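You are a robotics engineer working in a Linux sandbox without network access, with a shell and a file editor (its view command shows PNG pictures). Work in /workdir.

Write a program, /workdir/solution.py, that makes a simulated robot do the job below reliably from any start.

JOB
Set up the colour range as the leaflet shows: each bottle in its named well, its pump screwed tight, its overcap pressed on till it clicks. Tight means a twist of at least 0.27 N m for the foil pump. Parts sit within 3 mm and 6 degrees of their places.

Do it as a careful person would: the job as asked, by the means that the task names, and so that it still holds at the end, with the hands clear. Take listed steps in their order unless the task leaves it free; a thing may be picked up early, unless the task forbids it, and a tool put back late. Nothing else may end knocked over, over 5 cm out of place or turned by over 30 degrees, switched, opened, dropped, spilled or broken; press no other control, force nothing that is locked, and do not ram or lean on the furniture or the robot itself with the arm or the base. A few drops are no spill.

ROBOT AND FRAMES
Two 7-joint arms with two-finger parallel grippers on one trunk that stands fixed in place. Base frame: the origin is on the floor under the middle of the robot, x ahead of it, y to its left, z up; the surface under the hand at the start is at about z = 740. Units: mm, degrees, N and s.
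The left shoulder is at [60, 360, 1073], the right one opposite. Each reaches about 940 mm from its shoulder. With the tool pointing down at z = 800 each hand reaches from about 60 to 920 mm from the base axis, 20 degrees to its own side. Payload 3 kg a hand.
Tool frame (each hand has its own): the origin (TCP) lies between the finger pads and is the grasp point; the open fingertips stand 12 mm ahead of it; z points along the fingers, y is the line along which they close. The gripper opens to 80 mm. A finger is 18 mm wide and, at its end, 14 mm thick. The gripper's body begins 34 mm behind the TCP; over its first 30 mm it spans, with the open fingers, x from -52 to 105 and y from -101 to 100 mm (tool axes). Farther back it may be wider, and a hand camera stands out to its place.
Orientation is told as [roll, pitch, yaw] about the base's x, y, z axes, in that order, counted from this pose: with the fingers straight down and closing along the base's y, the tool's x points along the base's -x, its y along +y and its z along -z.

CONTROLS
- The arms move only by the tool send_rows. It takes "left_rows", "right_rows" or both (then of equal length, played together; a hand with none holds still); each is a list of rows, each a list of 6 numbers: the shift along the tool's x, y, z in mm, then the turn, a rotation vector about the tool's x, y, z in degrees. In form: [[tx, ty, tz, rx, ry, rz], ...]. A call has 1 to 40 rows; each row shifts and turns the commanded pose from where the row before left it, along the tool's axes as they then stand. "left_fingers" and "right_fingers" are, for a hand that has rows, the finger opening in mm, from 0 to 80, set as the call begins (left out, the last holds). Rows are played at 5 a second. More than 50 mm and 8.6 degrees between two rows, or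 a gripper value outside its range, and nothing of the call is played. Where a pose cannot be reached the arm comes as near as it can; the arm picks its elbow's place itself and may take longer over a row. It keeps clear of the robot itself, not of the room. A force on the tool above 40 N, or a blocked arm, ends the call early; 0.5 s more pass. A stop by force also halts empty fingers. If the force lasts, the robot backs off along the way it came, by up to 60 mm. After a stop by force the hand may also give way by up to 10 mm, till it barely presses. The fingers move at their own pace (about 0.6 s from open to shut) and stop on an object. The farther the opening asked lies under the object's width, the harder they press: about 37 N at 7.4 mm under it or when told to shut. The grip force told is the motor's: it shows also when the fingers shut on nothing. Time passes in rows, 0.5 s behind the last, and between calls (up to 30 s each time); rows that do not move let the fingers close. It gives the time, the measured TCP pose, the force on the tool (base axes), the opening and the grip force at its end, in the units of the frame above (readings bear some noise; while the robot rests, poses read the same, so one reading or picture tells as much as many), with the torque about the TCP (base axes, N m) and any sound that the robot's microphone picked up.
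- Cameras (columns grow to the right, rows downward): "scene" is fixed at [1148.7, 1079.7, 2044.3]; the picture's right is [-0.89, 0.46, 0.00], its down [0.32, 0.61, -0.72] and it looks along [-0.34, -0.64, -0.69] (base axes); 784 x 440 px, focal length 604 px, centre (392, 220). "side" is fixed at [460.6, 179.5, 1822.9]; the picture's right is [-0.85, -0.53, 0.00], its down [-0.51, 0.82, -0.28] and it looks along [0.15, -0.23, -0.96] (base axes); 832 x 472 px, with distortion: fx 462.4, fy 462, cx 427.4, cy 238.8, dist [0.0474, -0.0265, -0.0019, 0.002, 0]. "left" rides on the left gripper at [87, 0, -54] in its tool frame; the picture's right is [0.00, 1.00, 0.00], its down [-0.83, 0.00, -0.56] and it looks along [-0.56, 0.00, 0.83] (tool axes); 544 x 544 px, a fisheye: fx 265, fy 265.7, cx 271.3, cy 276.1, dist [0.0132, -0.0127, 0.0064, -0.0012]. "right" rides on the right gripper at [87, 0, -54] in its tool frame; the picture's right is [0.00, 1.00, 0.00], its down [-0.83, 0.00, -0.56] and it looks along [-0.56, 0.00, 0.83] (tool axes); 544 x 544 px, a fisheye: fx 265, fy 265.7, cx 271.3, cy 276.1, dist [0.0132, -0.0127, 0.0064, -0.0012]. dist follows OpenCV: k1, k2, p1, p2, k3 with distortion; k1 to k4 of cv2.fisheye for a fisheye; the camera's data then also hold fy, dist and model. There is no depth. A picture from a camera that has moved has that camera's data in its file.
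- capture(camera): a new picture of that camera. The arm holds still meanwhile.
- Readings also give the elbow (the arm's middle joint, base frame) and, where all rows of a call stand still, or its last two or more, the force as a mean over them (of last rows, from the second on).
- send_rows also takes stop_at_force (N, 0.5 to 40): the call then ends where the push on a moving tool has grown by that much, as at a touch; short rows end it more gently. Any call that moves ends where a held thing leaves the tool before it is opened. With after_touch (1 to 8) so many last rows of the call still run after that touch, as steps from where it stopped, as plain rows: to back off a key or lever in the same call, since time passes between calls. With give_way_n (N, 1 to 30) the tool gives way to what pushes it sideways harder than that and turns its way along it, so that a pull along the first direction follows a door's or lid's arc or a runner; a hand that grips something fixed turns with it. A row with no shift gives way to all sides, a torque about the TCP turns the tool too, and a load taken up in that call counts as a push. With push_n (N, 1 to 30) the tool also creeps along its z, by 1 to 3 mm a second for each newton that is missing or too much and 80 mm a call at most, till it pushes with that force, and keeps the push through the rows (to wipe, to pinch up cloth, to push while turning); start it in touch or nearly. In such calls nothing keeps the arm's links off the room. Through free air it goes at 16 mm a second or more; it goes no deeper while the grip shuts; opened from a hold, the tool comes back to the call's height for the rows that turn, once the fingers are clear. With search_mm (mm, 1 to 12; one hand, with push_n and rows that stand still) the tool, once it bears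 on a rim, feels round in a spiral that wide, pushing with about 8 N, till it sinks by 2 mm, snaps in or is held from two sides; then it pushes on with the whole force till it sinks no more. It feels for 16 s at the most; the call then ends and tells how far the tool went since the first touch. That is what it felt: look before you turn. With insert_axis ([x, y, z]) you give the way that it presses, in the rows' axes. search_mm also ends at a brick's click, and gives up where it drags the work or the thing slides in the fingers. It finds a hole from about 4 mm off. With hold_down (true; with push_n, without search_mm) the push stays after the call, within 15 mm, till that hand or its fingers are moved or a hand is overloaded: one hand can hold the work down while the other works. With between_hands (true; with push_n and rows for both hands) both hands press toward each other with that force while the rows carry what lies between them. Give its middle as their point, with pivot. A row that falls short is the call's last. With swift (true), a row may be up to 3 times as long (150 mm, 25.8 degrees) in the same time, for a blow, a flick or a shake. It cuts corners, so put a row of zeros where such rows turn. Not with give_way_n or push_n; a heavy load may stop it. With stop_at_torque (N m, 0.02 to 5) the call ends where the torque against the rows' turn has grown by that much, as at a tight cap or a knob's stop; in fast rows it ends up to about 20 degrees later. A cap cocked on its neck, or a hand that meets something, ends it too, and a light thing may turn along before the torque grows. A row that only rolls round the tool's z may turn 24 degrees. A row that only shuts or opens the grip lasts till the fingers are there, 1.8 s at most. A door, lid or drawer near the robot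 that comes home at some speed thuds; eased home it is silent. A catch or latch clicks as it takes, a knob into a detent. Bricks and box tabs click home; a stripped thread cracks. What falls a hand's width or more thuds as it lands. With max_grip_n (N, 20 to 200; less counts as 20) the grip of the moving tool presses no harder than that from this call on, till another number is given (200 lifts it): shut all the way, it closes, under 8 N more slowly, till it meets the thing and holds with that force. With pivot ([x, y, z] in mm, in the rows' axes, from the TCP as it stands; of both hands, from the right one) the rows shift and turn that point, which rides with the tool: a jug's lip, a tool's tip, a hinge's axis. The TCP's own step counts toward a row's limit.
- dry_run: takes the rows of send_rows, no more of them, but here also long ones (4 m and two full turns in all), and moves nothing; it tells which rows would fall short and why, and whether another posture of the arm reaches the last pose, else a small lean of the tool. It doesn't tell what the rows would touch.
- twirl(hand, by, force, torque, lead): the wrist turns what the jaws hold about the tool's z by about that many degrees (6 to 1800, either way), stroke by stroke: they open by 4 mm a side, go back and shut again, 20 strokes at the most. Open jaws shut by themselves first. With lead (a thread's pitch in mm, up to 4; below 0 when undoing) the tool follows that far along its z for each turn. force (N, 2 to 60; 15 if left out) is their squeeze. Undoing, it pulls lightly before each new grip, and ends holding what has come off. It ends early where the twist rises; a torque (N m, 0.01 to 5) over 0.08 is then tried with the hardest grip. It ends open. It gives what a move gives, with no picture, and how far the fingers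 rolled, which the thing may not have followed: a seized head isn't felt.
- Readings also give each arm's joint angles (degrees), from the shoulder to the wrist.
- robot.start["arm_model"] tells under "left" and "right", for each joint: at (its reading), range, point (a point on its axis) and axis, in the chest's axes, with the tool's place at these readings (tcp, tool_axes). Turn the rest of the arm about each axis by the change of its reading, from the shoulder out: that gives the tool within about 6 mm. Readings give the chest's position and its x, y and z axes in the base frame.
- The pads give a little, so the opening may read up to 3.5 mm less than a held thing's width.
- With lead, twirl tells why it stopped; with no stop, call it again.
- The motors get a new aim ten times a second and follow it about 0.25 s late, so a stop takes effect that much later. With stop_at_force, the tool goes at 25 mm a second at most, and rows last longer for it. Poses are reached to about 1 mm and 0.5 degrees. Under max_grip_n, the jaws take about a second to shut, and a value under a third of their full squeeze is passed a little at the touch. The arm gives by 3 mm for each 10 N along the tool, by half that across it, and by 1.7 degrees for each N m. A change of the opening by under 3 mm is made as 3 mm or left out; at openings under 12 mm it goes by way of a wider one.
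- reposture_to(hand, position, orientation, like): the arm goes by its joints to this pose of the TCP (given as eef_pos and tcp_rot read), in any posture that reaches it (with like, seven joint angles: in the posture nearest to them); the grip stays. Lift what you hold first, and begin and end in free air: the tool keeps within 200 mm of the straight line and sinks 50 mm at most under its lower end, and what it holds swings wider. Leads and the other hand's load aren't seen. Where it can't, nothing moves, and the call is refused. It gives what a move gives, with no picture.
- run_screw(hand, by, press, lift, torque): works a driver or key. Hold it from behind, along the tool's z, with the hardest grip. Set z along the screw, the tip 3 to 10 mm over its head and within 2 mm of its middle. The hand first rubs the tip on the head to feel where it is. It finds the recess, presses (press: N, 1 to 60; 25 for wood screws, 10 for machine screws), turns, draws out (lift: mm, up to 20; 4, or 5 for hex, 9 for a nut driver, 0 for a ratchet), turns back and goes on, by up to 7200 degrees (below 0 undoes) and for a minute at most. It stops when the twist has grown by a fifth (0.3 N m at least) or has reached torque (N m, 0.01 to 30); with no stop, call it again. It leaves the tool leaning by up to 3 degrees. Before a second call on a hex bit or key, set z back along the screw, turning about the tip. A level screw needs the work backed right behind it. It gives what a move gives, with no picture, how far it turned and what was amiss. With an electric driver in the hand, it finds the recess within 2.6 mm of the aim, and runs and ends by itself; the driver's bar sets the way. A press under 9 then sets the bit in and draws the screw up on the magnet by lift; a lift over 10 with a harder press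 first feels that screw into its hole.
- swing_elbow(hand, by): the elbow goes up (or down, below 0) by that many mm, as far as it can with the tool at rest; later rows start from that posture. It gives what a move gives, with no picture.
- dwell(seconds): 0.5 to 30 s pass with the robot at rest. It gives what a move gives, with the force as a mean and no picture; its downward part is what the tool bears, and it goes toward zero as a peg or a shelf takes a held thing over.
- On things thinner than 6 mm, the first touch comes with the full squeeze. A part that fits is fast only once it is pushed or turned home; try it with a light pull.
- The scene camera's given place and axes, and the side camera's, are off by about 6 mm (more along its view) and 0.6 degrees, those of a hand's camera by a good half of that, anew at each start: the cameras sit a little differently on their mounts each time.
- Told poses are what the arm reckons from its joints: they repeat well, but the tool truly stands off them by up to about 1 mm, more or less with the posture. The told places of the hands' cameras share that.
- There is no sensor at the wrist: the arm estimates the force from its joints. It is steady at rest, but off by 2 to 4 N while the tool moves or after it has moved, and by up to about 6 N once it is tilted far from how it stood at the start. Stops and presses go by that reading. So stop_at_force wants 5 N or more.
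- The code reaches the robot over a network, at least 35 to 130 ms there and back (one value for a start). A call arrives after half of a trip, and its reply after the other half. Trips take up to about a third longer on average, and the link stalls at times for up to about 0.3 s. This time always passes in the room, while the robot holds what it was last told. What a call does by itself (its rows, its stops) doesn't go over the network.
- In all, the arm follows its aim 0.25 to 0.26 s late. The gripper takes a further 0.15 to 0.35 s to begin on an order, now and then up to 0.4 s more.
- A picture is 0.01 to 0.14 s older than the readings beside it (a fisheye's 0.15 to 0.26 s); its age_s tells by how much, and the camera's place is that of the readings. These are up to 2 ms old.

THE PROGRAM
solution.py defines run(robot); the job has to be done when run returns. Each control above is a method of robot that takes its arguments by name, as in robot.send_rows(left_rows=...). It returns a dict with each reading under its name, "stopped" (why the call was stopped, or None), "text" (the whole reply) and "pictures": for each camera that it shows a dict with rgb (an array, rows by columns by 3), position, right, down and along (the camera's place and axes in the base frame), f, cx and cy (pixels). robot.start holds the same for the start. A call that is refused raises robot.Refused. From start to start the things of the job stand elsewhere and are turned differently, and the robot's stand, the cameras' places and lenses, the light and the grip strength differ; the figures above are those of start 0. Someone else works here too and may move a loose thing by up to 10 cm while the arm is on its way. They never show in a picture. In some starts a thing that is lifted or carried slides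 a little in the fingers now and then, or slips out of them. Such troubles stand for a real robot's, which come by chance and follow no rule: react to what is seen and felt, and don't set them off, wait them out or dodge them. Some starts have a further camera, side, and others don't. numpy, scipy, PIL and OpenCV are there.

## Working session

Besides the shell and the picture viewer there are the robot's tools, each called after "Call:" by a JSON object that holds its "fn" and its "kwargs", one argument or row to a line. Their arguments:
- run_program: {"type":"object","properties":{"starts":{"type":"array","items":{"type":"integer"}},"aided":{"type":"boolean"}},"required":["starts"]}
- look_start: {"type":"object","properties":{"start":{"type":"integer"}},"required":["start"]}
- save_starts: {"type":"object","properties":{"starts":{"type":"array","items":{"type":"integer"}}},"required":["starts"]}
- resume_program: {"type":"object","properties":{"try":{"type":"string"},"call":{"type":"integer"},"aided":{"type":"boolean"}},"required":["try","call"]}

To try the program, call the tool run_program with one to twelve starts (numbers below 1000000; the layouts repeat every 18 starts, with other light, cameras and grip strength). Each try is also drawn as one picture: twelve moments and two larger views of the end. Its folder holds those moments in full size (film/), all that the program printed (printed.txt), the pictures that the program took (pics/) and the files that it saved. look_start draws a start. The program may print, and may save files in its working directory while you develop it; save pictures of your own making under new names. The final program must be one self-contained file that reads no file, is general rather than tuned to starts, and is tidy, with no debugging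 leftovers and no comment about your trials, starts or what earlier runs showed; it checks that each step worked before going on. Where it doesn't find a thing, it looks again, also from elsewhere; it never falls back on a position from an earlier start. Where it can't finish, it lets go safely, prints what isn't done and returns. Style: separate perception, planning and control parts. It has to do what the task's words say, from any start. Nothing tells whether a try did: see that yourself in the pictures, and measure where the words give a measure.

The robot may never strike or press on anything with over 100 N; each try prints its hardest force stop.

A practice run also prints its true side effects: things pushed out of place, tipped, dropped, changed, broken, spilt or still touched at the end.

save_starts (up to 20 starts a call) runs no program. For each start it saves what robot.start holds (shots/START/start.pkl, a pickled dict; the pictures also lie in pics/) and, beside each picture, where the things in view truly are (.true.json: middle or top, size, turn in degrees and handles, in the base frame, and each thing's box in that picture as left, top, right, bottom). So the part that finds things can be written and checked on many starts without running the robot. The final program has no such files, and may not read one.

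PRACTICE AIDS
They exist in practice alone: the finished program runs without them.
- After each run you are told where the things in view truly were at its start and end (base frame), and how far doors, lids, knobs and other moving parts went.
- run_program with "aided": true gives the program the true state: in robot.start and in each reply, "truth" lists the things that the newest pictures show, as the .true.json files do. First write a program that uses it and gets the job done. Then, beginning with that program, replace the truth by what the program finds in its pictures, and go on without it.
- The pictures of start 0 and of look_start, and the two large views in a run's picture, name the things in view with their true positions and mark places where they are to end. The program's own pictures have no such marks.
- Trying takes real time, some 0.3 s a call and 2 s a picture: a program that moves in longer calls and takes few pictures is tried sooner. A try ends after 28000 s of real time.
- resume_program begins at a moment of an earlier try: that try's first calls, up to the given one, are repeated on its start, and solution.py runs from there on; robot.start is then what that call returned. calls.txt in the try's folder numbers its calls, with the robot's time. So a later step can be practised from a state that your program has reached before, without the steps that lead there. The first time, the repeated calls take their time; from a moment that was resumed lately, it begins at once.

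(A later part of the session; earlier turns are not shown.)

View /workdir/v/a.png

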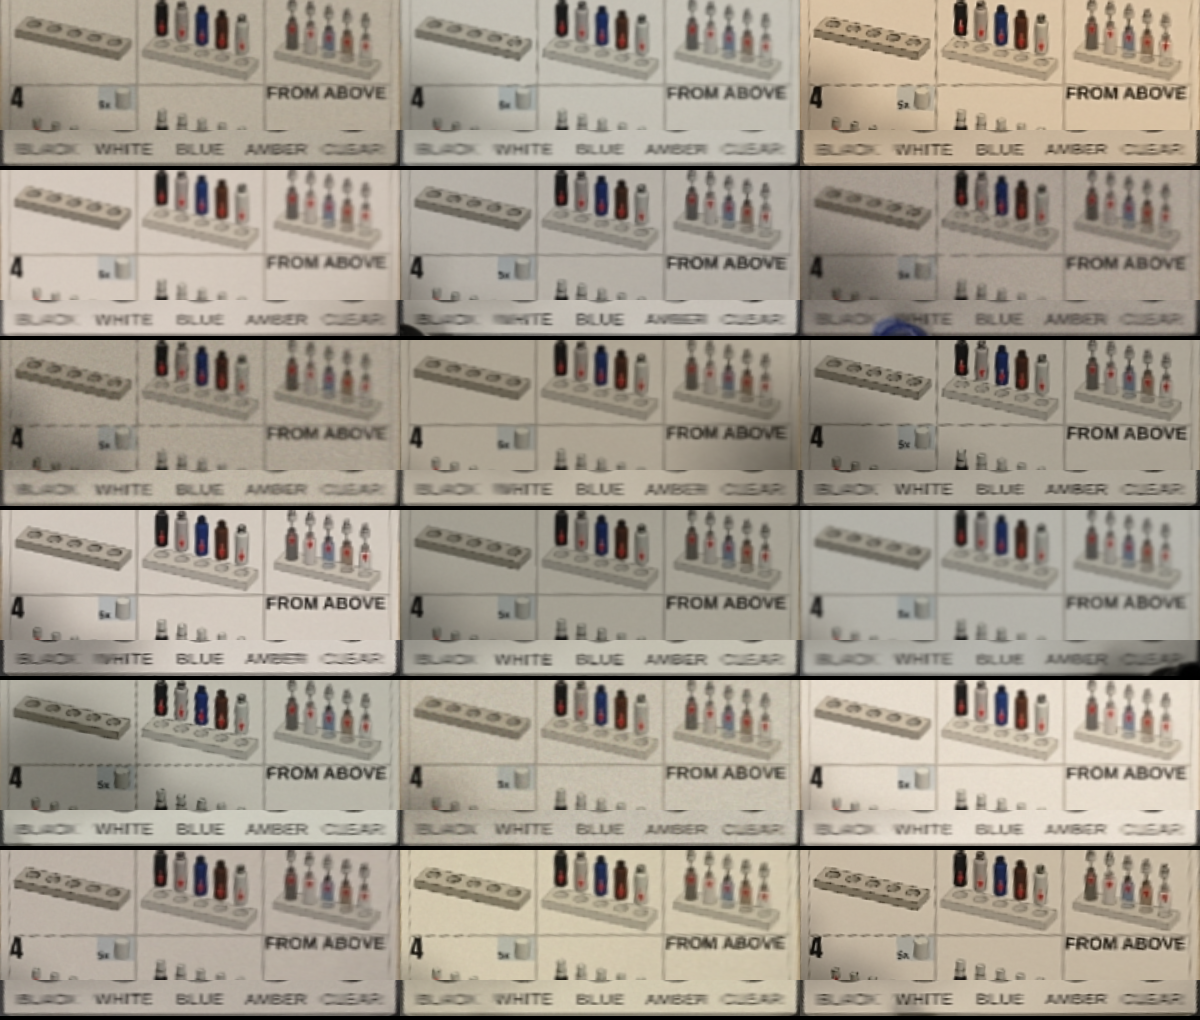

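Call:
{"fn": "run_program", "kwargs": {
  "starts": [1008,1009,1010,1011,1012,1013,1014,1015,1016,1017,1018,1019]
}}

```text
start 1008: the program ran to its end; ended at 1460 s after 994 calls; force stops 0; side effects: none; picture: runs/036_start1008/film.png
truly, at the start (base frame, mm): display bottle middle [633.0, -92.0, 812.0], turned -48.0 degrees; display bottle middle [827.0, 231.0, 812.0], turned 168.0 degrees; display bottle middle [614.0, 64.0, 812.0], turned 41.0 degrees; display bottle middle [628.0, 195.0, 812.0], turned -173.0 degrees; display bottle middle [726.0, 289.0, 812.0], turned -144.0 degrees; foil pump middle [637.0, -226.0, 829.0], turned -90.0 degrees; pump overcap middle [547.0, 181.0, 761.0], turned 178.0 degrees; foil pump middle [637.0, -276.0, 829.0], turned -90.0 degrees; pump overcap middle [671.0, 78.0, 761.0], turned -53.0 degrees; foil pump middle [637.0, -326.0, 829.0], turned -90.0 degrees; pump overcap middle [742.0, 345.0, 761.0], turned -96.0 degrees; foil pump middle [637.0, -376.0, 829.0], turned -90.0 degrees; pump overcap middle [616.0, -27.0, 761.0], turned -142.0 degrees; foil pump middle [637.0, -426.0, 829.0], turned -90.0 degrees; pump overcap middle [788.0, 163.0, 761.0], turned -150.0 degrees; first foil pump head middle [637.0, -226.0, 901.0], slid to -0.0 (shut 0.0, open 5.0)
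truly, at the end (base frame, mm): display bottle middle [757.0, 99.0, 820.0], turned -126.0 degrees; display bottle middle [757.0, 35.0, 820.0], turned 109.0 degrees; display bottle middle [756.0, -30.0, 820.0], turned -63.0 degrees; display bottle middle [756.0, -93.0, 820.0], turned 136.0 degrees; display bottle middle [756.0, -157.0, 820.0], turned 129.0 degrees; foil pump middle [757.0, 99.0, 831.0], turned 1.0 degrees; pump overcap middle [757.0, 99.0, 901.0], turned 121.0 degrees; foil pump middle [757.0, 35.0, 831.0], turned 109.0 degrees; pump overcap middle [756.0, -157.0, 901.0], turned -33.0 degrees; foil pump middle [756.0, -30.0, 831.0], turned 25.0 degrees; pump overcap middle [756.0, -30.0, 901.0], turned -165.0 degrees; foil pump middle [756.0, -157.0, 831.0], turned 23.0 degrees; pump overcap middle [756.0, -93.0, 901.0], turned -165.0 degrees; foil pump middle [756.0, -93.0, 831.0], turned 70.0 degrees; pump overcap middle [757.0, 35.0, 901.0], turned 92.0 degrees
truly, parts that move: first foil pump head slides from 0 (shut) to 5 (open) mm: -0 at the start, -0 to -0 on the way, -0 at the end; third foil pump head slides from 0 (shut) to 5 (open) mm: -0 at the start, -0 to -0 on the way, -0 at the end; fifth foil pump head slides from 0 (shut) to 5 (open) mm: -0 at the start, -0 to -0 on the way, -0 at the end; second foil pump head slides from 0 (shut) to 5 (open) mm: -0 at the start, -0 to -0 on the way, -0 at the end; fourth foil pump head slides from 0 (shut) to 5 (open) mm: -0 at the start, -0 to -0 on the way, -0 at the end
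The colour range is set up.

start 1009: the program ran to its end; ended at 1572 s after 1048 calls; force stops 3, the hardest at 40 N; side effects: none; picture: runs/036_start1009/film.png
truly, at the start (base frame, mm): display bottle middle [585.0, -57.0, 812.0], turned -92.0 degrees; display bottle middle [857.0, 203.0, 812.0], turned 53.0 degrees; display bottle middle [751.0, 91.0, 812.0], turned 45.0 degrees; display bottle middle [837.0, -73.0, 812.0], turned -94.0 degrees; display bottle middle [679.0, 384.0, 758.0], turned -179.0 degrees; foil pump middle [637.0, -326.0, 829.0], turned -90.0 degrees; pump overcap middle [643.0, 38.0, 761.0], turned -65.0 degrees; foil pump middle [637.0, -376.0, 829.0], turned -90.0 degrees; pump overcap middle [748.0, 207.0, 761.0], turned 130.0 degrees; foil pump middle [637.0, -426.0, 829.0], turned -90.0 degrees; pump overcap middle [565.0, 160.0, 761.0], turned -80.0 degrees; foil pump middle [637.0, -476.0, 829.0], turned -90.0 degrees; pump overcap middle [602.0, 343.0, 752.0], turned 111.0 degrees; foil pump middle [637.0, -526.0, 829.0], turned -90.0 degrees; pump overcap middle [825.0, 107.0, 761.0], turned -151.0 degrees; first foil pump head middle [637.0, -326.0, 901.0], slid to -0.0 (shut 0.0, open 5.0)
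truly, at the end (base frame, mm): display bottle middle [755.0, -2.0, 820.0], turned -101.0 degrees; display bottle middle [756.0, -65.0, 820.0], turned -88.0 degrees; display bottle middle [757.0, -129.0, 820.0], turned -97.0 degrees; display bottle middle [756.0, -193.0, 820.0], turned -70.0 degrees; display bottle middle [756.0, -257.0, 820.0], turned 109.0 degrees; foil pump middle [755.0, -2.0, 831.0], turned 21.0 degrees; pump overcap middle [756.0, -65.0, 901.0], turned -119.0 degrees; foil pump middle [756.0, -257.0, 831.0], turned -33.0 degrees; pump overcap middle [755.0, -2.0, 901.0], turned 75.0 degrees; foil pump middle [756.0, -65.0, 831.0], turned 54.0 degrees; pump overcap middle [757.0, -129.0, 901.0], turned 180.0 degrees; foil pump middle [757.0, -129.0, 831.0], turned 75.0 degrees; pump overcap middle [756.0, -257.0, 901.0], turned 36.0 degrees; foil pump middle [756.0, -193.0, 831.0], turned 143.0 degrees; pump overcap middle [756.0, -193.0, 901.0], turned -76.0 degrees
truly, parts that move: first foil pump head slides from 0 (shut) to 5 (open) mm: -0 at the start, -0 to -0 on the way, -0 at the end; third foil pump head slides from 0 (shut) to 5 (open) mm: -0 at the start, -0 to -0 on the way, -0 at the end; fourth foil pump head slides from 0 (shut) to 5 (open) mm: -0 at the start, -0 to -0 on the way, -0 at the end; fifth foil pump head slides from 0 (shut) to 5 (open) mm: -0 at the start, -0 to -0 on the way, -0 at the end; second foil pump head slides from 0 (shut) to 5 (open) mm: -0 at the start, -0 to -0 on the way, -0 at the end
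The colour range is set up.

start 1010: the program ran to its end; ended at 1584 s after 1085 calls; force stops 0; side effects: none; picture: runs/036_start1010/film.png
truly, at the start (base frame, mm): display bottle middle [811.0, 209.0, 812.0], turned 36.0 degrees; display bottle middle [828.0, 396.0, 812.0], turned 152.0 degrees; display bottle middle [560.0, 67.0, 812.0], turned -59.0 degrees; display bottle middle [713.0, 300.0, 812.0], turned 48.0 degrees; display bottle middle [560.0, 400.0, 812.0], turned 62.0 degrees; foil pump middle [637.0, -226.0, 829.0], turned -90.0 degrees; pump overcap middle [635.0, 134.0, 761.0], turned -73.0 degrees; foil pump middle [637.0, -276.0, 829.0], turned -90.0 degrees; pump overcap middle [784.0, 269.0, 761.0], turned 94.0 degrees; foil pump middle [637.0, -326.0, 829.0], turned -90.0 degrees; pump overcap middle [825.0, 125.0, 761.0], turned 131.0 degrees; foil pump middle [637.0, -376.0, 829.0], turned -90.0 degrees; pump overcap middle [620.0, 235.0, 761.0], turned -5.0 degrees; foil pump middle [637.0, -426.0, 829.0], turned -90.0 degrees; pump overcap middle [547.0, 244.0, 761.0], turned 179.0 degrees; first foil pump head middle [637.0, -226.0, 901.0], slid to -0.0 (shut 0.0, open 5.0)
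truly, at the end (base frame, mm): display bottle middle [756.0, 98.0, 820.0], turned -79.0 degrees; display bottle middle [755.0, 35.0, 820.0], turned -16.0 degrees; display bottle middle [756.0, -29.0, 820.0], turned 133.0 degrees; display bottle middle [756.0, -93.0, 820.0], turned -62.0 degrees; display bottle middle [756.0, -157.0, 820.0], turned -67.0 degrees; foil pump middle [756.0, 98.0, 831.0], turned -37.0 degrees; pump overcap middle [756.0, -93.0, 901.0], turned -165.0 degrees; foil pump middle [755.0, 35.0, 831.0], turned 20.0 degrees; pump overcap middle [756.0, 98.0, 901.0], turned 75.0 degrees; foil pump middle [756.0, -29.0, 831.0], turned 27.0 degrees; pump overcap middle [756.0, -157.0, 901.0], turned -75.0 degrees; foil pump middle [756.0, -157.0, 831.0], turned 45.0 degrees; pump overcap middle [756.0, -29.0, 901.0], turned -122.0 degrees; foil pump middle [756.0, -93.0, 831.0], turned 11.0 degrees; pump overcap middle [755.0, 35.0, 901.0], turned -165.0 degrees
truly, parts that move: first foil pump head slides from 0 (shut) to 5 (open) mm: -0 at the start, -0 to -0 on the way, -0 at the end; third foil pump head slides from 0 (shut) to 5 (open) mm: -0 at the start, -0 to -0 on the way, -0 at the end; fifth foil pump head slides from 0 (shut) to 5 (open) mm: -0 at the start, -0 to -0 on the way, -0 at the end; second foil pump head slides from 0 (shut) to 5 (open) mm: -0 at the start, -0 to -0 on the way, -0 at the end; fourth foil pump head slides from 0 (shut) to 5 (open) mm: -0 at the start, -0 to -0 on the way, -0 at the end
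the black bottle slipped out of the left hand; trying anew
the clear bottle slipped out of the left hand; trying anew
The colour range is set up.

start 1011: the program ran to its end; ended at 1576 s after 1048 calls; force stops 1, the hardest at 40 N; side effects: none; picture: runs/036_start1011/film.png
truly, at the start (base frame, mm): display bottle middle [515.0, -237.0, 812.0], turned -166.0 degrees; display bottle middle [403.0, 243.0, 812.0], turned -48.0 degrees; display bottle middle [399.0, 117.0, 812.0], turned -131.0 degrees; display bottle middle [448.0, 41.0, 812.0], turned 9.0 degrees; display bottle middle [644.0, 299.0, 812.0], turned -171.0 degrees; foil pump middle [487.0, -326.0, 829.0], turned -90.0 degrees; pump overcap middle [599.0, 67.0, 761.0], turned -171.0 degrees; foil pump middle [487.0, -376.0, 829.0], turned -90.0 degrees; pump overcap middle [471.0, -81.0, 761.0], turned -130.0 degrees; foil pump middle [487.0, -426.0, 829.0], turned -90.0 degrees; pump overcap middle [518.0, -133.0, 761.0], turned 33.0 degrees; foil pump middle [487.0, -476.0, 829.0], turned -90.0 degrees; pump overcap middle [500.0, 111.0, 761.0], turned 137.0 degrees; foil pump middle [487.0, -526.0, 829.0], turned -90.0 degrees; pump overcap middle [425.0, -83.0, 761.0], turned -109.0 degrees; first foil pump head middle [487.0, -326.0, 901.0], slid to -0.0 (shut 0.0, open 5.0)
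truly, at the end (base frame, mm): display bottle middle [607.0, -2.0, 820.0], turned -49.0 degrees; display bottle middle [606.0, -66.0, 820.0], turned -57.0 degrees; display bottle middle [606.0, -130.0, 820.0], turned 75.0 degrees; display bottle middle [606.0, -194.0, 820.0], turned -162.0 degrees; display bottle middle [606.0, -258.0, 820.0], turned -26.0 degrees; foil pump middle [607.0, -2.0, 831.0], turned -139.0 degrees; pump overcap middle [606.0, -258.0, 901.0], turned -13.0 degrees; foil pump middle [606.0, -258.0, 831.0], turned -50.0 degrees; pump overcap middle [606.0, -194.0, 901.0], turned -141.0 degrees; foil pump middle [606.0, -66.0, 831.0], turned 170.0 degrees; pump overcap middle [606.0, -66.0, 901.0], turned 60.0 degrees; foil pump middle [606.0, -130.0, 831.0], turned -33.0 degrees; pump overcap middle [607.0, -2.0, 901.0], turned 119.0 degrees; foil pump middle [606.0, -194.0, 831.0], turned 29.0 degrees; pump overcap middle [606.0, -130.0, 901.0], turned -60.0 degrees; pump hanger middle [487.0, -426.0, 808.0], turned -90.0 degrees
truly, parts that move: first foil pump head slides from 0 (shut) to 5 (open) mm: -0 at the start, -0 to -0 on the way, -0 at the end; third foil pump head slides from 0 (shut) to 5 (open) mm: -0 at the start, -0 to -0 on the way, -0 at the end; fourth foil pump head slides from 0 (shut) to 5 (open) mm: -0 at the start, -0 to -0 on the way, -0 at the end; fifth foil pump head slides from 0 (shut) to 5 (open) mm: -0 at the start, -0 to -0 on the way, -0 at the end; second foil pump head slides from 0 (shut) to 5 (open) mm: -0 at the start, -0 to -0 on the way, -0 at the end
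the overcap is not where it was; trying anew
The colour range is set up.

start 1012: the program ran to its end; ended at 1562 s after 1017 calls; force stops 1, the hardest at 40 N; side effects: none; picture: runs/036_start1012/film.png
truly, at the start (base frame, mm): display bottle middle [525.0, 3.0, 812.0], turned 80.0 degrees; display bottle middle [564.0, 473.0, 758.0], turned 0.0 degrees; display bottle middle [492.0, 92.0, 812.0], turned -17.0 degrees; display bottle middle [566.0, 118.0, 812.0], turned -147.0 degrees; display bottle middle [457.0, 194.0, 812.0], turned 55.0 degrees; foil pump middle [537.0, -226.0, 829.0], turned -90.0 degrees; pump overcap middle [473.0, 283.0, 761.0], turned 167.0 degrees; foil pump middle [537.0, -276.0, 829.0], turned -90.0 degrees; pump overcap middle [654.0, 361.0, 761.0], turned -86.0 degrees; foil pump middle [537.0, -326.0, 829.0], turned -90.0 degrees; pump overcap middle [562.0, 54.0, 761.0], turned 102.0 degrees; foil pump middle [537.0, -376.0, 829.0], turned -90.0 degrees; pump overcap middle [606.0, 189.0, 761.0], turned 160.0 degrees; foil pump middle [537.0, -426.0, 829.0], turned -90.0 degrees; pump overcap middle [565.0, 369.0, 761.0], turned 8.0 degrees; first foil pump head middle [537.0, -226.0, 901.0], slid to -0.0 (shut 0.0, open 5.0)
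truly, at the end (base frame, mm): display bottle middle [658.0, 86.0, 822.0], turned -11.0 degrees; display bottle middle [657.0, 35.0, 820.0], turned -96.0 degrees; display bottle middle [657.0, -29.0, 820.0], turned -134.0 degrees; display bottle middle [656.0, -93.0, 820.0], turned 73.0 degrees; display bottle middle [656.0, -157.0, 820.0], turned -33.0 degrees; foil pump middle [658.0, 83.0, 832.0], turned -15.0 degrees; pump overcap middle [660.0, 66.0, 900.0], turned 77.0 degrees; foil pump middle [657.0, 35.0, 831.0], turned 66.0 degrees; pump overcap middle [657.0, 35.0, 901.0], turned -151.0 degrees; foil pump middle [657.0, -29.0, 831.0], turned 47.0 degrees; pump overcap middle [656.0, -157.0, 901.0], turned -115.0 degrees; foil pump middle [656.0, -157.0, 831.0], turned 59.0 degrees; pump overcap middle [657.0, -29.0, 901.0], turned -46.0 degrees; foil pump middle [656.0, -93.0, 831.0], turned -80.0 degrees; pump overcap middle [656.0, -93.0, 901.0], turned 83.0 degrees
truly, parts that move: first foil pump head slides from 0 (shut) to 5 (open) mm: -0 at the start, -0 to -0 on the way, -0 at the end; third foil pump head slides from 0 (shut) to 5 (open) mm: -0 at the start, -0 to -0 on the way, -0 at the end; fifth foil pump head slides from 0 (shut) to 5 (open) mm: -0 at the start, -0 to -0 on the way, -0 at the end; second foil pump head slides from 0 (shut) to 5 (open) mm: -0 at the start, -0 to -0 on the way, -0 at the end; fourth foil pump head slides from 0 (shut) to 5 (open) mm: -0 at the start, -0 to -0 on the way, -0 at the end
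the overcap is not where it was; trying anew
The colour range is set up.

start 1013: the program ran to its end; ended at 1601 s after 1123 calls; force stops 0; side effects: none; picture: runs/036_start1013/film.png
truly, at the start (base frame, mm): display bottle middle [539.0, -77.0, 812.0], turned -141.0 degrees; display bottle middle [712.0, 226.0, 812.0], turned 142.0 degrees; display bottle middle [593.0, 27.0, 812.0], turned -15.0 degrees; display bottle middle [875.0, 298.0, 758.0], turned 86.0 degrees; display bottle middle [710.0, 316.0, 812.0], turned 37.0 degrees; foil pump middle [587.0, -226.0, 829.0], turned -90.0 degrees; pump overcap middle [591.0, 365.0, 761.0], turned -131.0 degrees; foil pump middle [587.0, -276.0, 829.0], turned -90.0 degrees; pump overcap middle [506.0, 244.0, 761.0], turned 17.0 degrees; foil pump middle [587.0, -326.0, 829.0], turned -90.0 degrees; pump overcap middle [642.0, 246.0, 761.0], turned 82.0 degrees; foil pump middle [587.0, -376.0, 829.0], turned -90.0 degrees; pump overcap middle [508.0, 145.0, 761.0], turned 124.0 degrees; foil pump middle [587.0, -426.0, 829.0], turned -90.0 degrees; pump overcap middle [691.0, 402.0, 761.0], turned -140.0 degrees; first foil pump head middle [587.0, -226.0, 901.0], slid to -0.0 (shut 0.0, open 5.0)
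truly, at the end (base frame, mm): display bottle middle [706.0, 98.0, 820.0], turned 148.0 degrees; display bottle middle [706.0, 35.0, 820.0], turned -5.0 degrees; display bottle middle [705.0, -29.0, 820.0], turned -142.0 degrees; display bottle middle [705.0, -93.0, 820.0], turned 109.0 degrees; display bottle middle [706.0, -157.0, 820.0], turned -75.0 degrees; foil pump middle [706.0, 98.0, 831.0], turned 79.0 degrees; pump overcap middle [705.0, -93.0, 901.0], turned -163.0 degrees; foil pump middle [706.0, 35.0, 831.0], turned 50.0 degrees; pump overcap middle [706.0, 35.0, 901.0], turned -59.0 degrees; foil pump middle [705.0, -29.0, 831.0], turned 38.0 degrees; pump overcap middle [706.0, -157.0, 901.0], turned -92.0 degrees; foil pump middle [706.0, -157.0, 831.0], turned 47.0 degrees; pump overcap middle [706.0, 98.0, 901.0], turned 120.0 degrees; foil pump middle [705.0, -93.0, 831.0], turned 45.0 degrees; pump overcap middle [705.0, -29.0, 901.0], turned -167.0 degrees
truly, parts that move: first foil pump head slides from 0 (shut) to 5 (open) mm: -0 at the start, -0 to -0 on the way, -0 at the end; third foil pump head slides from 0 (shut) to 5 (open) mm: -0 at the start, -0 to -0 on the way, -0 at the end; fifth foil pump head slides from 0 (shut) to 5 (open) mm: -0 at the start, -0 to -0 on the way, -0 at the end; second foil pump head slides from 0 (shut) to 5 (open) mm: -0 at the start, -0 to -0 on the way, -0 at the end; fourth foil pump head slides from 0 (shut) to 5 (open) mm: -0 at the start, -0 to -0 on the way, -0 at the end
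the white bottle slipped out of the left hand; trying anew
the clear bottle slipped out of the left hand; trying anew
the overcap slipped out of the left hand; trying anew
The colour range is set up.

start 1014: the program ran to its end; ended at 1463 s after 961 calls; force stops 0; side effects: none; picture: runs/036_start1014/film.png
truly, at the start (base frame, mm): display bottle middle [808.0, 220.0, 812.0], turned -35.0 degrees; display bottle middle [511.0, 307.0, 812.0], turned -9.0 degrees; display bottle middle [688.0, 244.0, 812.0], turned -45.0 degrees; display bottle middle [569.0, 241.0, 812.0], turned 156.0 degrees; display bottle middle [790.0, 77.0, 812.0], turned -113.0 degrees; foil pump middle [587.0, -276.0, 829.0], turned -90.0 degrees; pump overcap middle [622.0, 272.0, 761.0], turned -156.0 degrees; foil pump middle [587.0, -326.0, 829.0], turned -90.0 degrees; pump overcap middle [514.0, 171.0, 761.0], turned -116.0 degrees; foil pump middle [587.0, -376.0, 829.0], turned -90.0 degrees; pump overcap middle [658.0, 182.0, 761.0], turned 151.0 degrees; foil pump middle [587.0, -426.0, 829.0], turned -90.0 degrees; pump overcap middle [588.0, -3.0, 761.0], turned 15.0 degrees; foil pump middle [587.0, -476.0, 829.0], turned -90.0 degrees; pump overcap middle [616.0, -94.0, 761.0], turned -163.0 degrees; first foil pump head middle [587.0, -276.0, 901.0], slid to -0.0 (shut 0.0, open 5.0)
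truly, at the end (base frame, mm): display bottle middle [707.0, 48.0, 820.0], turned -174.0 degrees; display bottle middle [707.0, -15.0, 820.0], turned -43.0 degrees; display bottle middle [705.0, -79.0, 820.0], turned -144.0 degrees; display bottle middle [706.0, -144.0, 820.0], turned 20.0 degrees; display bottle middle [706.0, -207.0, 820.0], turned 131.0 degrees; foil pump middle [707.0, 48.0, 831.0], turned -51.0 degrees; pump overcap middle [707.0, 48.0, 901.0], turned 105.0 degrees; foil pump middle [707.0, -15.0, 831.0], turned 1.0 degrees; pump overcap middle [707.0, -15.0, 901.0], turned 90.0 degrees; foil pump middle [706.0, -207.0, 831.0], turned 19.0 degrees; pump overcap middle [706.0, -144.0, 901.0], turned 176.0 degrees; foil pump middle [705.0, -79.0, 831.0], turned 147.0 degrees; pump overcap middle [705.0, -79.0, 901.0], turned -165.0 degrees; foil pump middle [706.0, -144.0, 831.0], turned -53.0 degrees; pump overcap middle [706.0, -207.0, 901.0], turned -64.0 degrees
truly, parts that move: first foil pump head slides from 0 (shut) to 5 (open) mm: -0 at the start, -0 to -0 on the way, -0 at the end; third foil pump head slides from 0 (shut) to 5 (open) mm: -0 at the start, -0 to -0 on the way, -0 at the end; fourth foil pump head slides from 0 (shut) to 5 (open) mm: -0 at the start, -0 to -0 on the way, -0 at the end; second foil pump head slides from 0 (shut) to 5 (open) mm: -0 at the start, -0 to -0 on the way, -0 at the end; fifth foil pump head slides from 0 (shut) to 5 (open) mm: -0 at the start, -0 to -0 on the way, -0 at the end
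The colour range is set up.

start 1015: the program ran to its end; ended at 1397 s after 968 calls; force stops 3, the hardest at 40 N; side effects: none; picture: runs/036_start1015/film.png
truly, at the start (base frame, mm): display bottle middle [478.0, 131.0, 812.0], turned -11.0 degrees; display bottle middle [699.0, 346.0, 812.0], turned -84.0 degrees; display bottle middle [504.0, 276.0, 812.0], turned 12.0 degrees; display bottle middle [481.0, 68.0, 812.0], turned -154.0 degrees; display bottle middle [547.0, 397.0, 812.0], turned 66.0 degrees; foil pump middle [487.0, -226.0, 829.0], turned -90.0 degrees; pump overcap middle [425.0, 87.0, 761.0], turned 25.0 degrees; foil pump middle [487.0, -276.0, 829.0], turned -90.0 degrees; pump overcap middle [691.0, 135.0, 761.0], turned -172.0 degrees; foil pump middle [487.0, -326.0, 829.0], turned -90.0 degrees; pump overcap middle [645.0, 197.0, 761.0], turned -85.0 degrees; foil pump middle [487.0, -376.0, 829.0], turned -90.0 degrees; pump overcap middle [447.0, 9.0, 761.0], turned -64.0 degrees; foil pump middle [487.0, -426.0, 829.0], turned -90.0 degrees; pump overcap middle [474.0, -117.0, 761.0], turned 27.0 degrees; second foil pump head middle [487.0, -276.0, 901.0], slid to -0.0 (shut 0.0, open 5.0)
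truly, at the end (base frame, mm): display bottle middle [606.0, 98.0, 820.0], turned -154.0 degrees; display bottle middle [607.0, 34.0, 820.0], turned -119.0 degrees; display bottle middle [606.0, -29.0, 820.0], turned -92.0 degrees; display bottle middle [606.0, -94.0, 820.0], turned 87.0 degrees; display bottle middle [605.0, -158.0, 820.0], turned 96.0 degrees; foil pump middle [606.0, 98.0, 831.0], turned -17.0 degrees; pump overcap middle [607.0, 34.0, 901.0], turned 81.0 degrees; foil pump middle [607.0, 34.0, 831.0], turned 115.0 degrees; pump overcap middle [606.0, -94.0, 901.0], turned -165.0 degrees; foil pump middle [606.0, -29.0, 831.0], turned -29.0 degrees; pump overcap middle [606.0, 98.0, 901.0], turned 105.0 degrees; foil pump middle [605.0, -158.0, 831.0], turned 133.0 degrees; pump overcap middle [606.0, -29.0, 901.0], turned -49.0 degrees; foil pump middle [606.0, -94.0, 831.0], turned -30.0 degrees; pump overcap middle [605.0, -158.0, 901.0], turned -2.0 degrees; pump hanger middle [487.0, -326.0, 808.0], turned -90.0 degrees
truly, parts that move: second foil pump head slides from 0 (shut) to 5 (open) mm: -0 at the start, -0 to -0 on the way, -0 at the end; first foil pump head slides from 0 (shut) to 5 (open) mm: -0 at the start, -0 to -0 on the way, -0 at the end; third foil pump head slides from 0 (shut) to 5 (open) mm: -0 at the start, -0 to -0 on the way, -0 at the end; fifth foil pump head slides from 0 (shut) to 5 (open) mm: -0 at the start, -0 to -0 on the way, -0 at the end; fourth foil pump head slides from 0 (shut) to 5 (open) mm: -0 at the start, -0 to -0 on the way, -0 at the end
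The colour range is set up.

start 1016: the program ran to its end; ended at 1375 s after 962 calls; force stops 5, the hardest at 45 N; side effects: none; picture: runs/036_start1016/film.png
truly, at the start (base frame, mm): display bottle middle [460.0, 188.0, 812.0], turned -165.0 degrees; display bottle middle [689.0, 338.0, 812.0], turned 135.0 degrees; display bottle middle [669.0, 234.0, 812.0], turned -140.0 degrees; display bottle middle [451.0, 457.0, 812.0], turned 45.0 degrees; display bottle middle [500.0, 94.0, 812.0], turned 38.0 degrees; foil pump middle [487.0, -176.0, 829.0], turned -90.0 degrees; pump overcap middle [433.0, 264.0, 761.0], turned -161.0 degrees; foil pump middle [487.0, -226.0, 829.0], turned -90.0 degrees; pump overcap middle [589.0, 350.0, 761.0], turned -92.0 degrees; foil pump middle [487.0, -276.0, 829.0], turned -90.0 degrees; pump overcap middle [484.0, -3.0, 761.0], turned -74.0 degrees; foil pump middle [487.0, -326.0, 829.0], turned -90.0 degrees; pump overcap middle [681.0, 179.0, 761.0], turned -146.0 degrees; foil pump middle [487.0, -376.0, 829.0], turned -90.0 degrees; pump overcap middle [674.0, 15.0, 761.0], turned -168.0 degrees; first foil pump head middle [487.0, -176.0, 901.0], slid to -0.0 (shut 0.0, open 5.0)
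truly, at the end (base frame, mm): display bottle middle [607.0, 148.0, 820.0], turned 75.0 degrees; display bottle middle [606.0, 85.0, 820.0], turned -4.0 degrees; display bottle middle [607.0, 21.0, 820.0], turned 179.0 degrees; display bottle middle [606.0, -44.0, 820.0], turned -52.0 degrees; display bottle middle [606.0, -108.0, 820.0], turned -96.0 degrees; foil pump middle [607.0, 148.0, 831.0], turned -10.0 degrees; pump overcap middle [607.0, 148.0, 901.0], turned 105.0 degrees; foil pump middle [606.0, 85.0, 831.0], turned -4.0 degrees; pump overcap middle [607.0, 21.0, 901.0], turned -165.0 degrees; foil pump middle [607.0, 21.0, 831.0], turned 64.0 degrees; pump overcap middle [606.0, -44.0, 901.0], turned -15.0 degrees; foil pump middle [606.0, -44.0, 831.0], turned 38.0 degrees; pump overcap middle [606.0, -108.0, 901.0], turned -136.0 degrees; foil pump middle [606.0, -108.0, 831.0], turned 32.0 degrees; pump overcap middle [606.0, 85.0, 901.0], turned 105.0 degrees; pump hanger middle [487.0, -276.0, 808.0], turned -90.0 degrees
truly, parts that move: first foil pump head slides from 0 (shut) to 5 (open) mm: -0 at the start, -0 to -0 on the way, -0 at the end; third foil pump head slides from 0 (shut) to 5 (open) mm: -0 at the start, -0 to -0 on the way, -0 at the end; fifth foil pump head slides from 0 (shut) to 5 (open) mm: -0 at the start, -0 to -0 on the way, -0 at the end; second foil pump head slides from 0 (shut) to 5 (open) mm: -0 at the start, -0 to -0 on the way, -0 at the end; fourth foil pump head slides from 0 (shut) to 5 (open) mm: -0 at the start, -0 to -0 on the way, -0 at the end
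The colour range is set up.

start 1017: the program ran to its end; ended at 1573 s after 1073 calls; force stops 3, the hardest at 41 N; side effects: none; picture: runs/036_start1017/film.png
truly, at the start (base frame, mm): display bottle middle [478.0, 291.0, 812.0], turned 104.0 degrees; display bottle middle [554.0, -74.0, 812.0], turned 94.0 degrees; display bottle middle [488.0, 190.0, 812.0], turned 27.0 degrees; display bottle middle [667.0, 239.0, 812.0], turned 47.0 degrees; display bottle middle [558.0, 161.0, 812.0], turned -59.0 degrees; foil pump middle [537.0, -326.0, 829.0], turned -90.0 degrees; pump overcap middle [716.0, 52.0, 761.0], turned 154.0 degrees; foil pump middle [537.0, -376.0, 829.0], turned -90.0 degrees; pump overcap middle [489.0, -52.0, 761.0], turned 9.0 degrees; foil pump middle [537.0, -426.0, 829.0], turned -90.0 degrees; pump overcap middle [644.0, 159.0, 761.0], turned 104.0 degrees; foil pump middle [537.0, -476.0, 829.0], turned -90.0 degrees; pump overcap middle [518.0, -203.0, 761.0], turned -167.0 degrees; foil pump middle [537.0, -526.0, 829.0], turned -90.0 degrees; pump overcap middle [532.0, 89.0, 761.0], turned -147.0 degrees; first foil pump head middle [537.0, -326.0, 901.0], slid to -0.0 (shut 0.0, open 5.0)
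truly, at the end (base frame, mm): display bottle middle [656.0, -1.0, 820.0], turned -32.0 degrees; display bottle middle [656.0, -66.0, 820.0], turned 5.0 degrees; display bottle middle [655.0, -129.0, 820.0], turned -99.0 degrees; display bottle middle [656.0, -193.0, 820.0], turned 82.0 degrees; display bottle middle [656.0, -256.0, 820.0], turned -57.0 degrees; foil pump middle [656.0, -1.0, 831.0], turned 13.0 degrees; pump overcap middle [656.0, -66.0, 901.0], turned -164.0 degrees; foil pump middle [656.0, -256.0, 831.0], turned 179.0 degrees; pump overcap middle [656.0, -1.0, 901.0], turned 65.0 degrees; foil pump middle [656.0, -66.0, 831.0], turned -45.0 degrees; pump overcap middle [656.0, -256.0, 901.0], turned -15.0 degrees; foil pump middle [655.0, -129.0, 831.0], turned 55.0 degrees; pump overcap middle [656.0, -193.0, 901.0], turned -75.0 degrees; foil pump middle [656.0, -193.0, 831.0], turned 175.0 degrees; pump overcap middle [655.0, -129.0, 901.0], turned 180.0 degrees; pump hanger middle [537.0, -426.0, 808.0], turned -90.0 degrees
truly, parts that move: first foil pump head slides from 0 (shut) to 5 (open) mm: -0 at the start, -0 to -0 on the way, -0 at the end; third foil pump head slides from 0 (shut) to 5 (open) mm: -0 at the start, -0 to -0 on the way, -0 at the end; fourth foil pump head slides from 0 (shut) to 5 (open) mm: -0 at the start, -0 to -0 on the way, -0 at the end; fifth foil pump head slides from 0 (shut) to 5 (open) mm: -0 at the start, -0 to -0 on the way, -0 at the end; second foil pump head slides from 0 (shut) to 5 (open) mm: -0 at the start, -0 to -0 on the way, -0 at the end
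the overcap is not where it was; trying anew
The colour range is set up.

start 1018: the program ran to its end; ended at 1242 s after 838 calls; force stops 0; side effects: none; picture: runs/036_start1018/film.png
truly, at the start (base frame, mm): display bottle middle [549.0, 85.0, 812.0], turned -104.0 degrees; display bottle middle [655.0, 293.0, 812.0], turned -36.0 degrees; display bottle middle [698.0, 183.0, 812.0], turned -168.0 degrees; display bottle middle [722.0, 46.0, 812.0], turned 2.0 degrees; display bottle middle [695.0, 424.0, 759.0], turned -10.0 degrees; foil pump middle [537.0, -276.0, 829.0], turned -90.0 degrees; pump overcap middle [695.0, 133.0, 761.0], turned -115.0 degrees; foil pump middle [537.0, -326.0, 829.0], turned -90.0 degrees; pump overcap middle [464.0, 125.0, 761.0], turned 75.0 degrees; foil pump middle [537.0, -376.0, 829.0], turned -90.0 degrees; pump overcap middle [505.0, -44.0, 761.0], turned 78.0 degrees; foil pump middle [537.0, -426.0, 829.0], turned -90.0 degrees; pump overcap middle [503.0, 169.0, 761.0], turned -105.0 degrees; foil pump middle [537.0, -476.0, 829.0], turned -90.0 degrees; pump overcap middle [566.0, -171.0, 761.0], turned 56.0 degrees; first foil pump head middle [537.0, -276.0, 901.0], slid to -0.0 (shut 0.0, open 5.0)
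truly, at the end (base frame, mm): display bottle middle [656.0, 49.0, 820.0], turned 145.0 degrees; display bottle middle [656.0, -15.0, 820.0], turned -165.0 degrees; display bottle middle [656.0, -78.0, 820.0], turned 80.0 degrees; display bottle middle [728.0, -169.0, 769.0], turned -8.0 degrees; display bottle middle [655.0, -206.0, 820.0], turned 76.0 degrees; foil pump middle [656.0, 49.0, 831.0], turned 25.0 degrees; pump overcap middle [656.0, -78.0, 901.0], turned -179.0 degrees; foil pump middle [656.0, -15.0, 831.0], turned 21.0 degrees; pump overcap middle [656.0, 49.0, 901.0], turned 95.0 degrees; foil pump middle [537.0, -376.0, 829.0], turned -90.0 degrees; pump overcap middle [655.0, -206.0, 901.0], turned -75.0 degrees; foil pump middle [656.0, -78.0, 831.0], turned -2.0 degrees; pump overcap middle [656.0, -15.0, 901.0], turned 105.0 degrees; foil pump middle [655.0, -206.0, 831.0], turned -117.0 degrees; pump overcap middle [566.0, -171.0, 761.0], turned 56.0 degrees; third foil pump head middle [537.0, -376.0, 901.0], slid to -0.0 (shut 0.0, open 5.0)
truly, parts that move: first foil pump head slides from 0 (shut) to 5 (open) mm: -0 at the start, -0 to -0 on the way, -0 at the end; third foil pump head slides from 0 (shut) to 5 (open) mm: -0 at the start, -0 to -0 on the way, -0 at the end; fourth foil pump head slides from 0 (shut) to 5 (open) mm: -0 at the start, -0 to -0 on the way, -0 at the end; second foil pump head slides from 0 (shut) to 5 (open) mm: -0 at the start, -0 to -0 on the way, -0 at the end; fifth foil pump head slides from 0 (shut) to 5 (open) mm: -0 at the start, -0 to -0 on the way, -0 at the end
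the amber bottle slipped out of the left hand; trying anew
no bottle can be brought to the amber well; trying anew
no bottle can be brought to the amber well; trying anew
no bottle can be brought to the amber well; trying anew
no bottle can be brought to the amber well; trying anew
no bottle can be brought to the amber well; trying anew
Not done: the amber well has no bottle.

start 1019: the program ran to its end; ended at 1605 s after 1085 calls; force stops 2, the hardest at 40 N; side effects: none; picture: runs/036_start1019/film.png
truly, at the start (base frame, mm): display bottle middle [677.0, 139.0, 812.0], turned 94.0 degrees; display bottle middle [488.0, -54.0, 812.0], turned 160.0 degrees; display bottle middle [459.0, 473.0, 758.0], turned 180.0 degrees; display bottle middle [691.0, 360.0, 812.0], turned 70.0 degrees; display bottle middle [619.0, 369.0, 812.0], turned -11.0 degrees; foil pump middle [487.0, -226.0, 829.0], turned -90.0 degrees; pump overcap middle [556.0, 268.0, 761.0], turned -90.0 degrees; foil pump middle [487.0, -276.0, 829.0], turned -90.0 degrees; pump overcap middle [431.0, 311.0, 761.0], turned 103.0 degrees; foil pump middle [487.0, -326.0, 829.0], turned -90.0 degrees; pump overcap middle [595.0, 241.0, 761.0], turned -42.0 degrees; foil pump middle [487.0, -376.0, 829.0], turned -90.0 degrees; pump overcap middle [412.0, 173.0, 761.0], turned -174.0 degrees; foil pump middle [487.0, -426.0, 829.0], turned -90.0 degrees; pump overcap middle [408.0, -97.0, 761.0], turned 123.0 degrees; first foil pump head middle [487.0, -226.0, 901.0], slid to -0.0 (shut 0.0, open 5.0)
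truly, at the end (base frame, mm): display bottle middle [606.0, 99.0, 820.0], turned -34.0 degrees; display bottle middle [606.0, 35.0, 820.0], turned 101.0 degrees; display bottle middle [606.0, -30.0, 820.0], turned 6.0 degrees; display bottle middle [606.0, -93.0, 820.0], turned -109.0 degrees; display bottle middle [605.0, -157.0, 820.0], turned -45.0 degrees; foil pump middle [606.0, 99.0, 831.0], turned -51.0 degrees; pump overcap middle [606.0, -93.0, 901.0], turned -165.0 degrees; foil pump middle [606.0, 35.0, 831.0], turned -81.0 degrees; pump overcap middle [605.0, -157.0, 901.0], turned 3.0 degrees; foil pump middle [606.0, -30.0, 831.0], turned -119.0 degrees; pump overcap middle [606.0, -30.0, 901.0], turned -60.0 degrees; foil pump middle [605.0, -157.0, 831.0], turned 68.0 degrees; pump overcap middle [606.0, 99.0, 901.0], turned 115.0 degrees; foil pump middle [606.0, -93.0, 831.0], turned 19.0 degrees; pump overcap middle [606.0, 35.0, 901.0], turned -60.0 degrees; pump hanger middle [487.0, -326.0, 808.0], turned -90.0 degrees
truly, parts that move: first foil pump head slides from 0 (shut) to 5 (open) mm: -0 at the start, -0 to -0 on the way, -0 at the end; third foil pump head slides from 0 (shut) to 5 (open) mm: -0 at the start, -0 to -0 on the way, -0 at the end; fifth foil pump head slides from 0 (shut) to 5 (open) mm: -0 at the start, -0 to -0 on the way, -0 at the end; second foil pump head slides from 0 (shut) to 5 (open) mm: -0 at the start, -0 to -0 on the way, -0 at the end; fourth foil pump head slides from 0 (shut) to 5 (open) mm: -0 at the start, -0 to -0 on the way, -0 at the end
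the overcap slipped out of the right hand; trying anew
The colour range is set up.
```

View /workdir/runs/036_start1012/film.png

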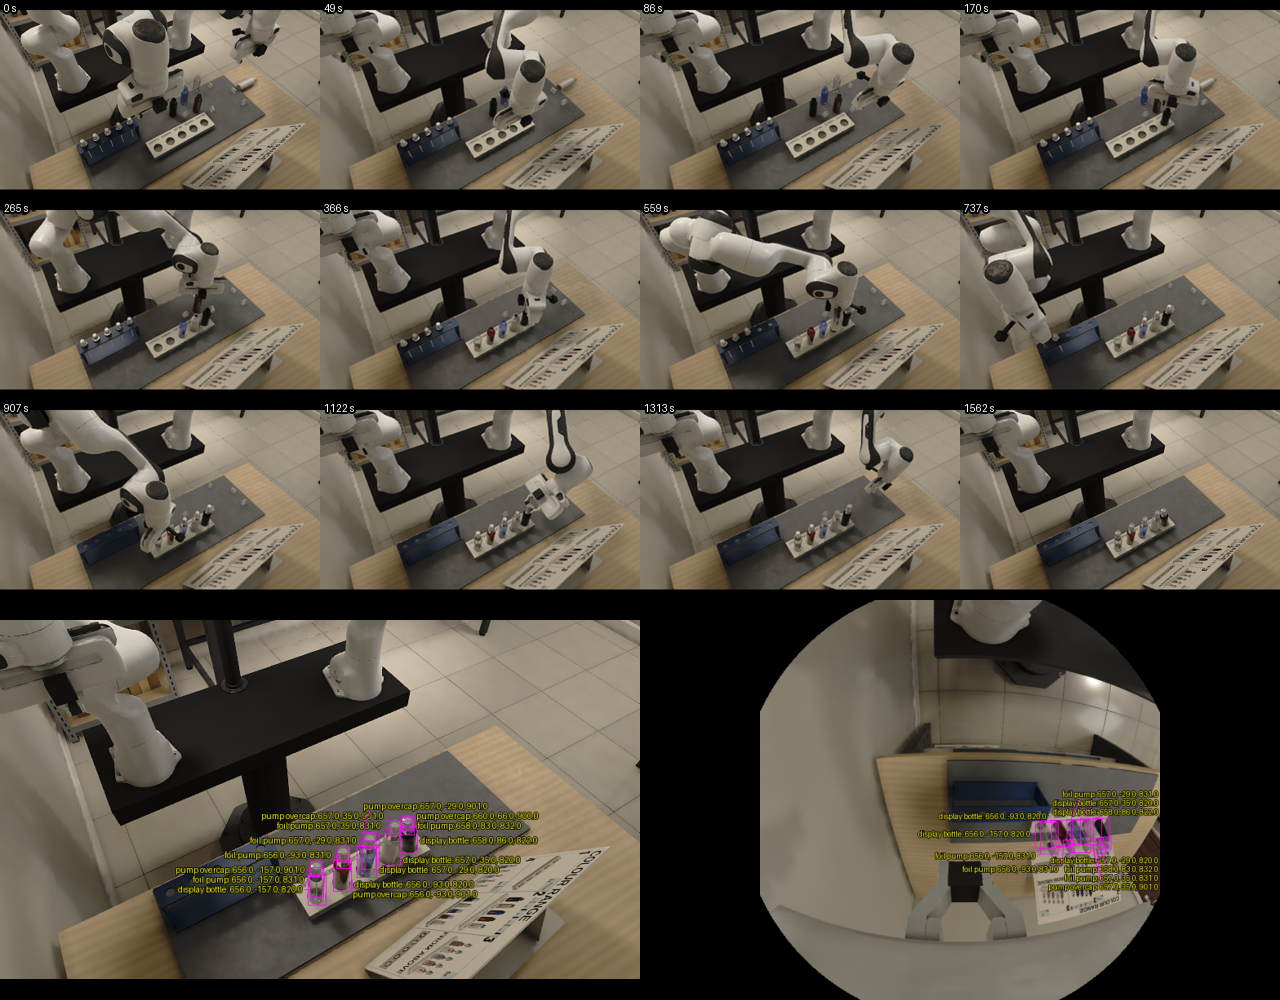

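```bash
cd /workdir/runs/036_start1012; ls; ls film; ls pics | wc -l; ls pics | tail -4; head -c 900 calls.txt; echo; tail -3 calls.txt | cut -c1-300
```

```text
calls.txt
film
film.png
pics
printed.txt
solution.py
00_0s.png
01_49s.png
02_86s.png
03_170s.png
04_265s.png
05_366s.png
06_559s.png
07_737s.png
08_907s.png
09_1122s.png
10_1313s.png
11_1562s.png
280
990_right.json
990_right.png
998_right.json
998_right.png
1 1.3 s dry_run
2 4.3 s send_rows
3 4.4 s dry_run
4 6.5 s send_rows
5 7.6 s dwell
6 7.7 s capture
7 8.0 s dry_run
8 10.6 s send_rows
9 11.7 s dwell
10 11.8 s capture
11 12.1 s dry_run
12 15.0 s send_rows
13 16.1 s dwell
14 16.3 s capture
15 16.5 s dry_run
16 19.0 s send_rows
17 20.1 s dwell
18 20.2 s capture
19 20.5 s dry_run
20 23.4 s send_rows
21 24.5 s dwell
22 24.6 s capture
23 24.9 s dry_run
24 26.9 s send_rows
25 28.0 s dwell
26 28.2 s capture
27 28.4 s dry_run
28 30.6 s send_rows
29 31.8 s dwell
30 31.9 s capture
31 32.2 s dry_run
32 36.0 s send_rows
33 36.1 s dry_run
34 41.0 s send_rows
35 42.1 s dwell
36 42.2 s capture
37 42.5 s dry_run
38 45.2 s send_rows
39 46.3 s dwell
40 46.4 s capture
41 46.7 s dry_run
42 49.3 s send_rows
43 50.5 s dwell
44 50.6 s capture
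45 50.9 s dry_run
46 53.3 s send_rows
47 54.4 s dwell
48 54.6 s capture
49 54.9 s dry_run
50 57.8 s send_rows
51 59.0 s 
1015 1557.5 s send_rows
1016 1557.6 s dry_run
1017 1561.5 s send_rows
```

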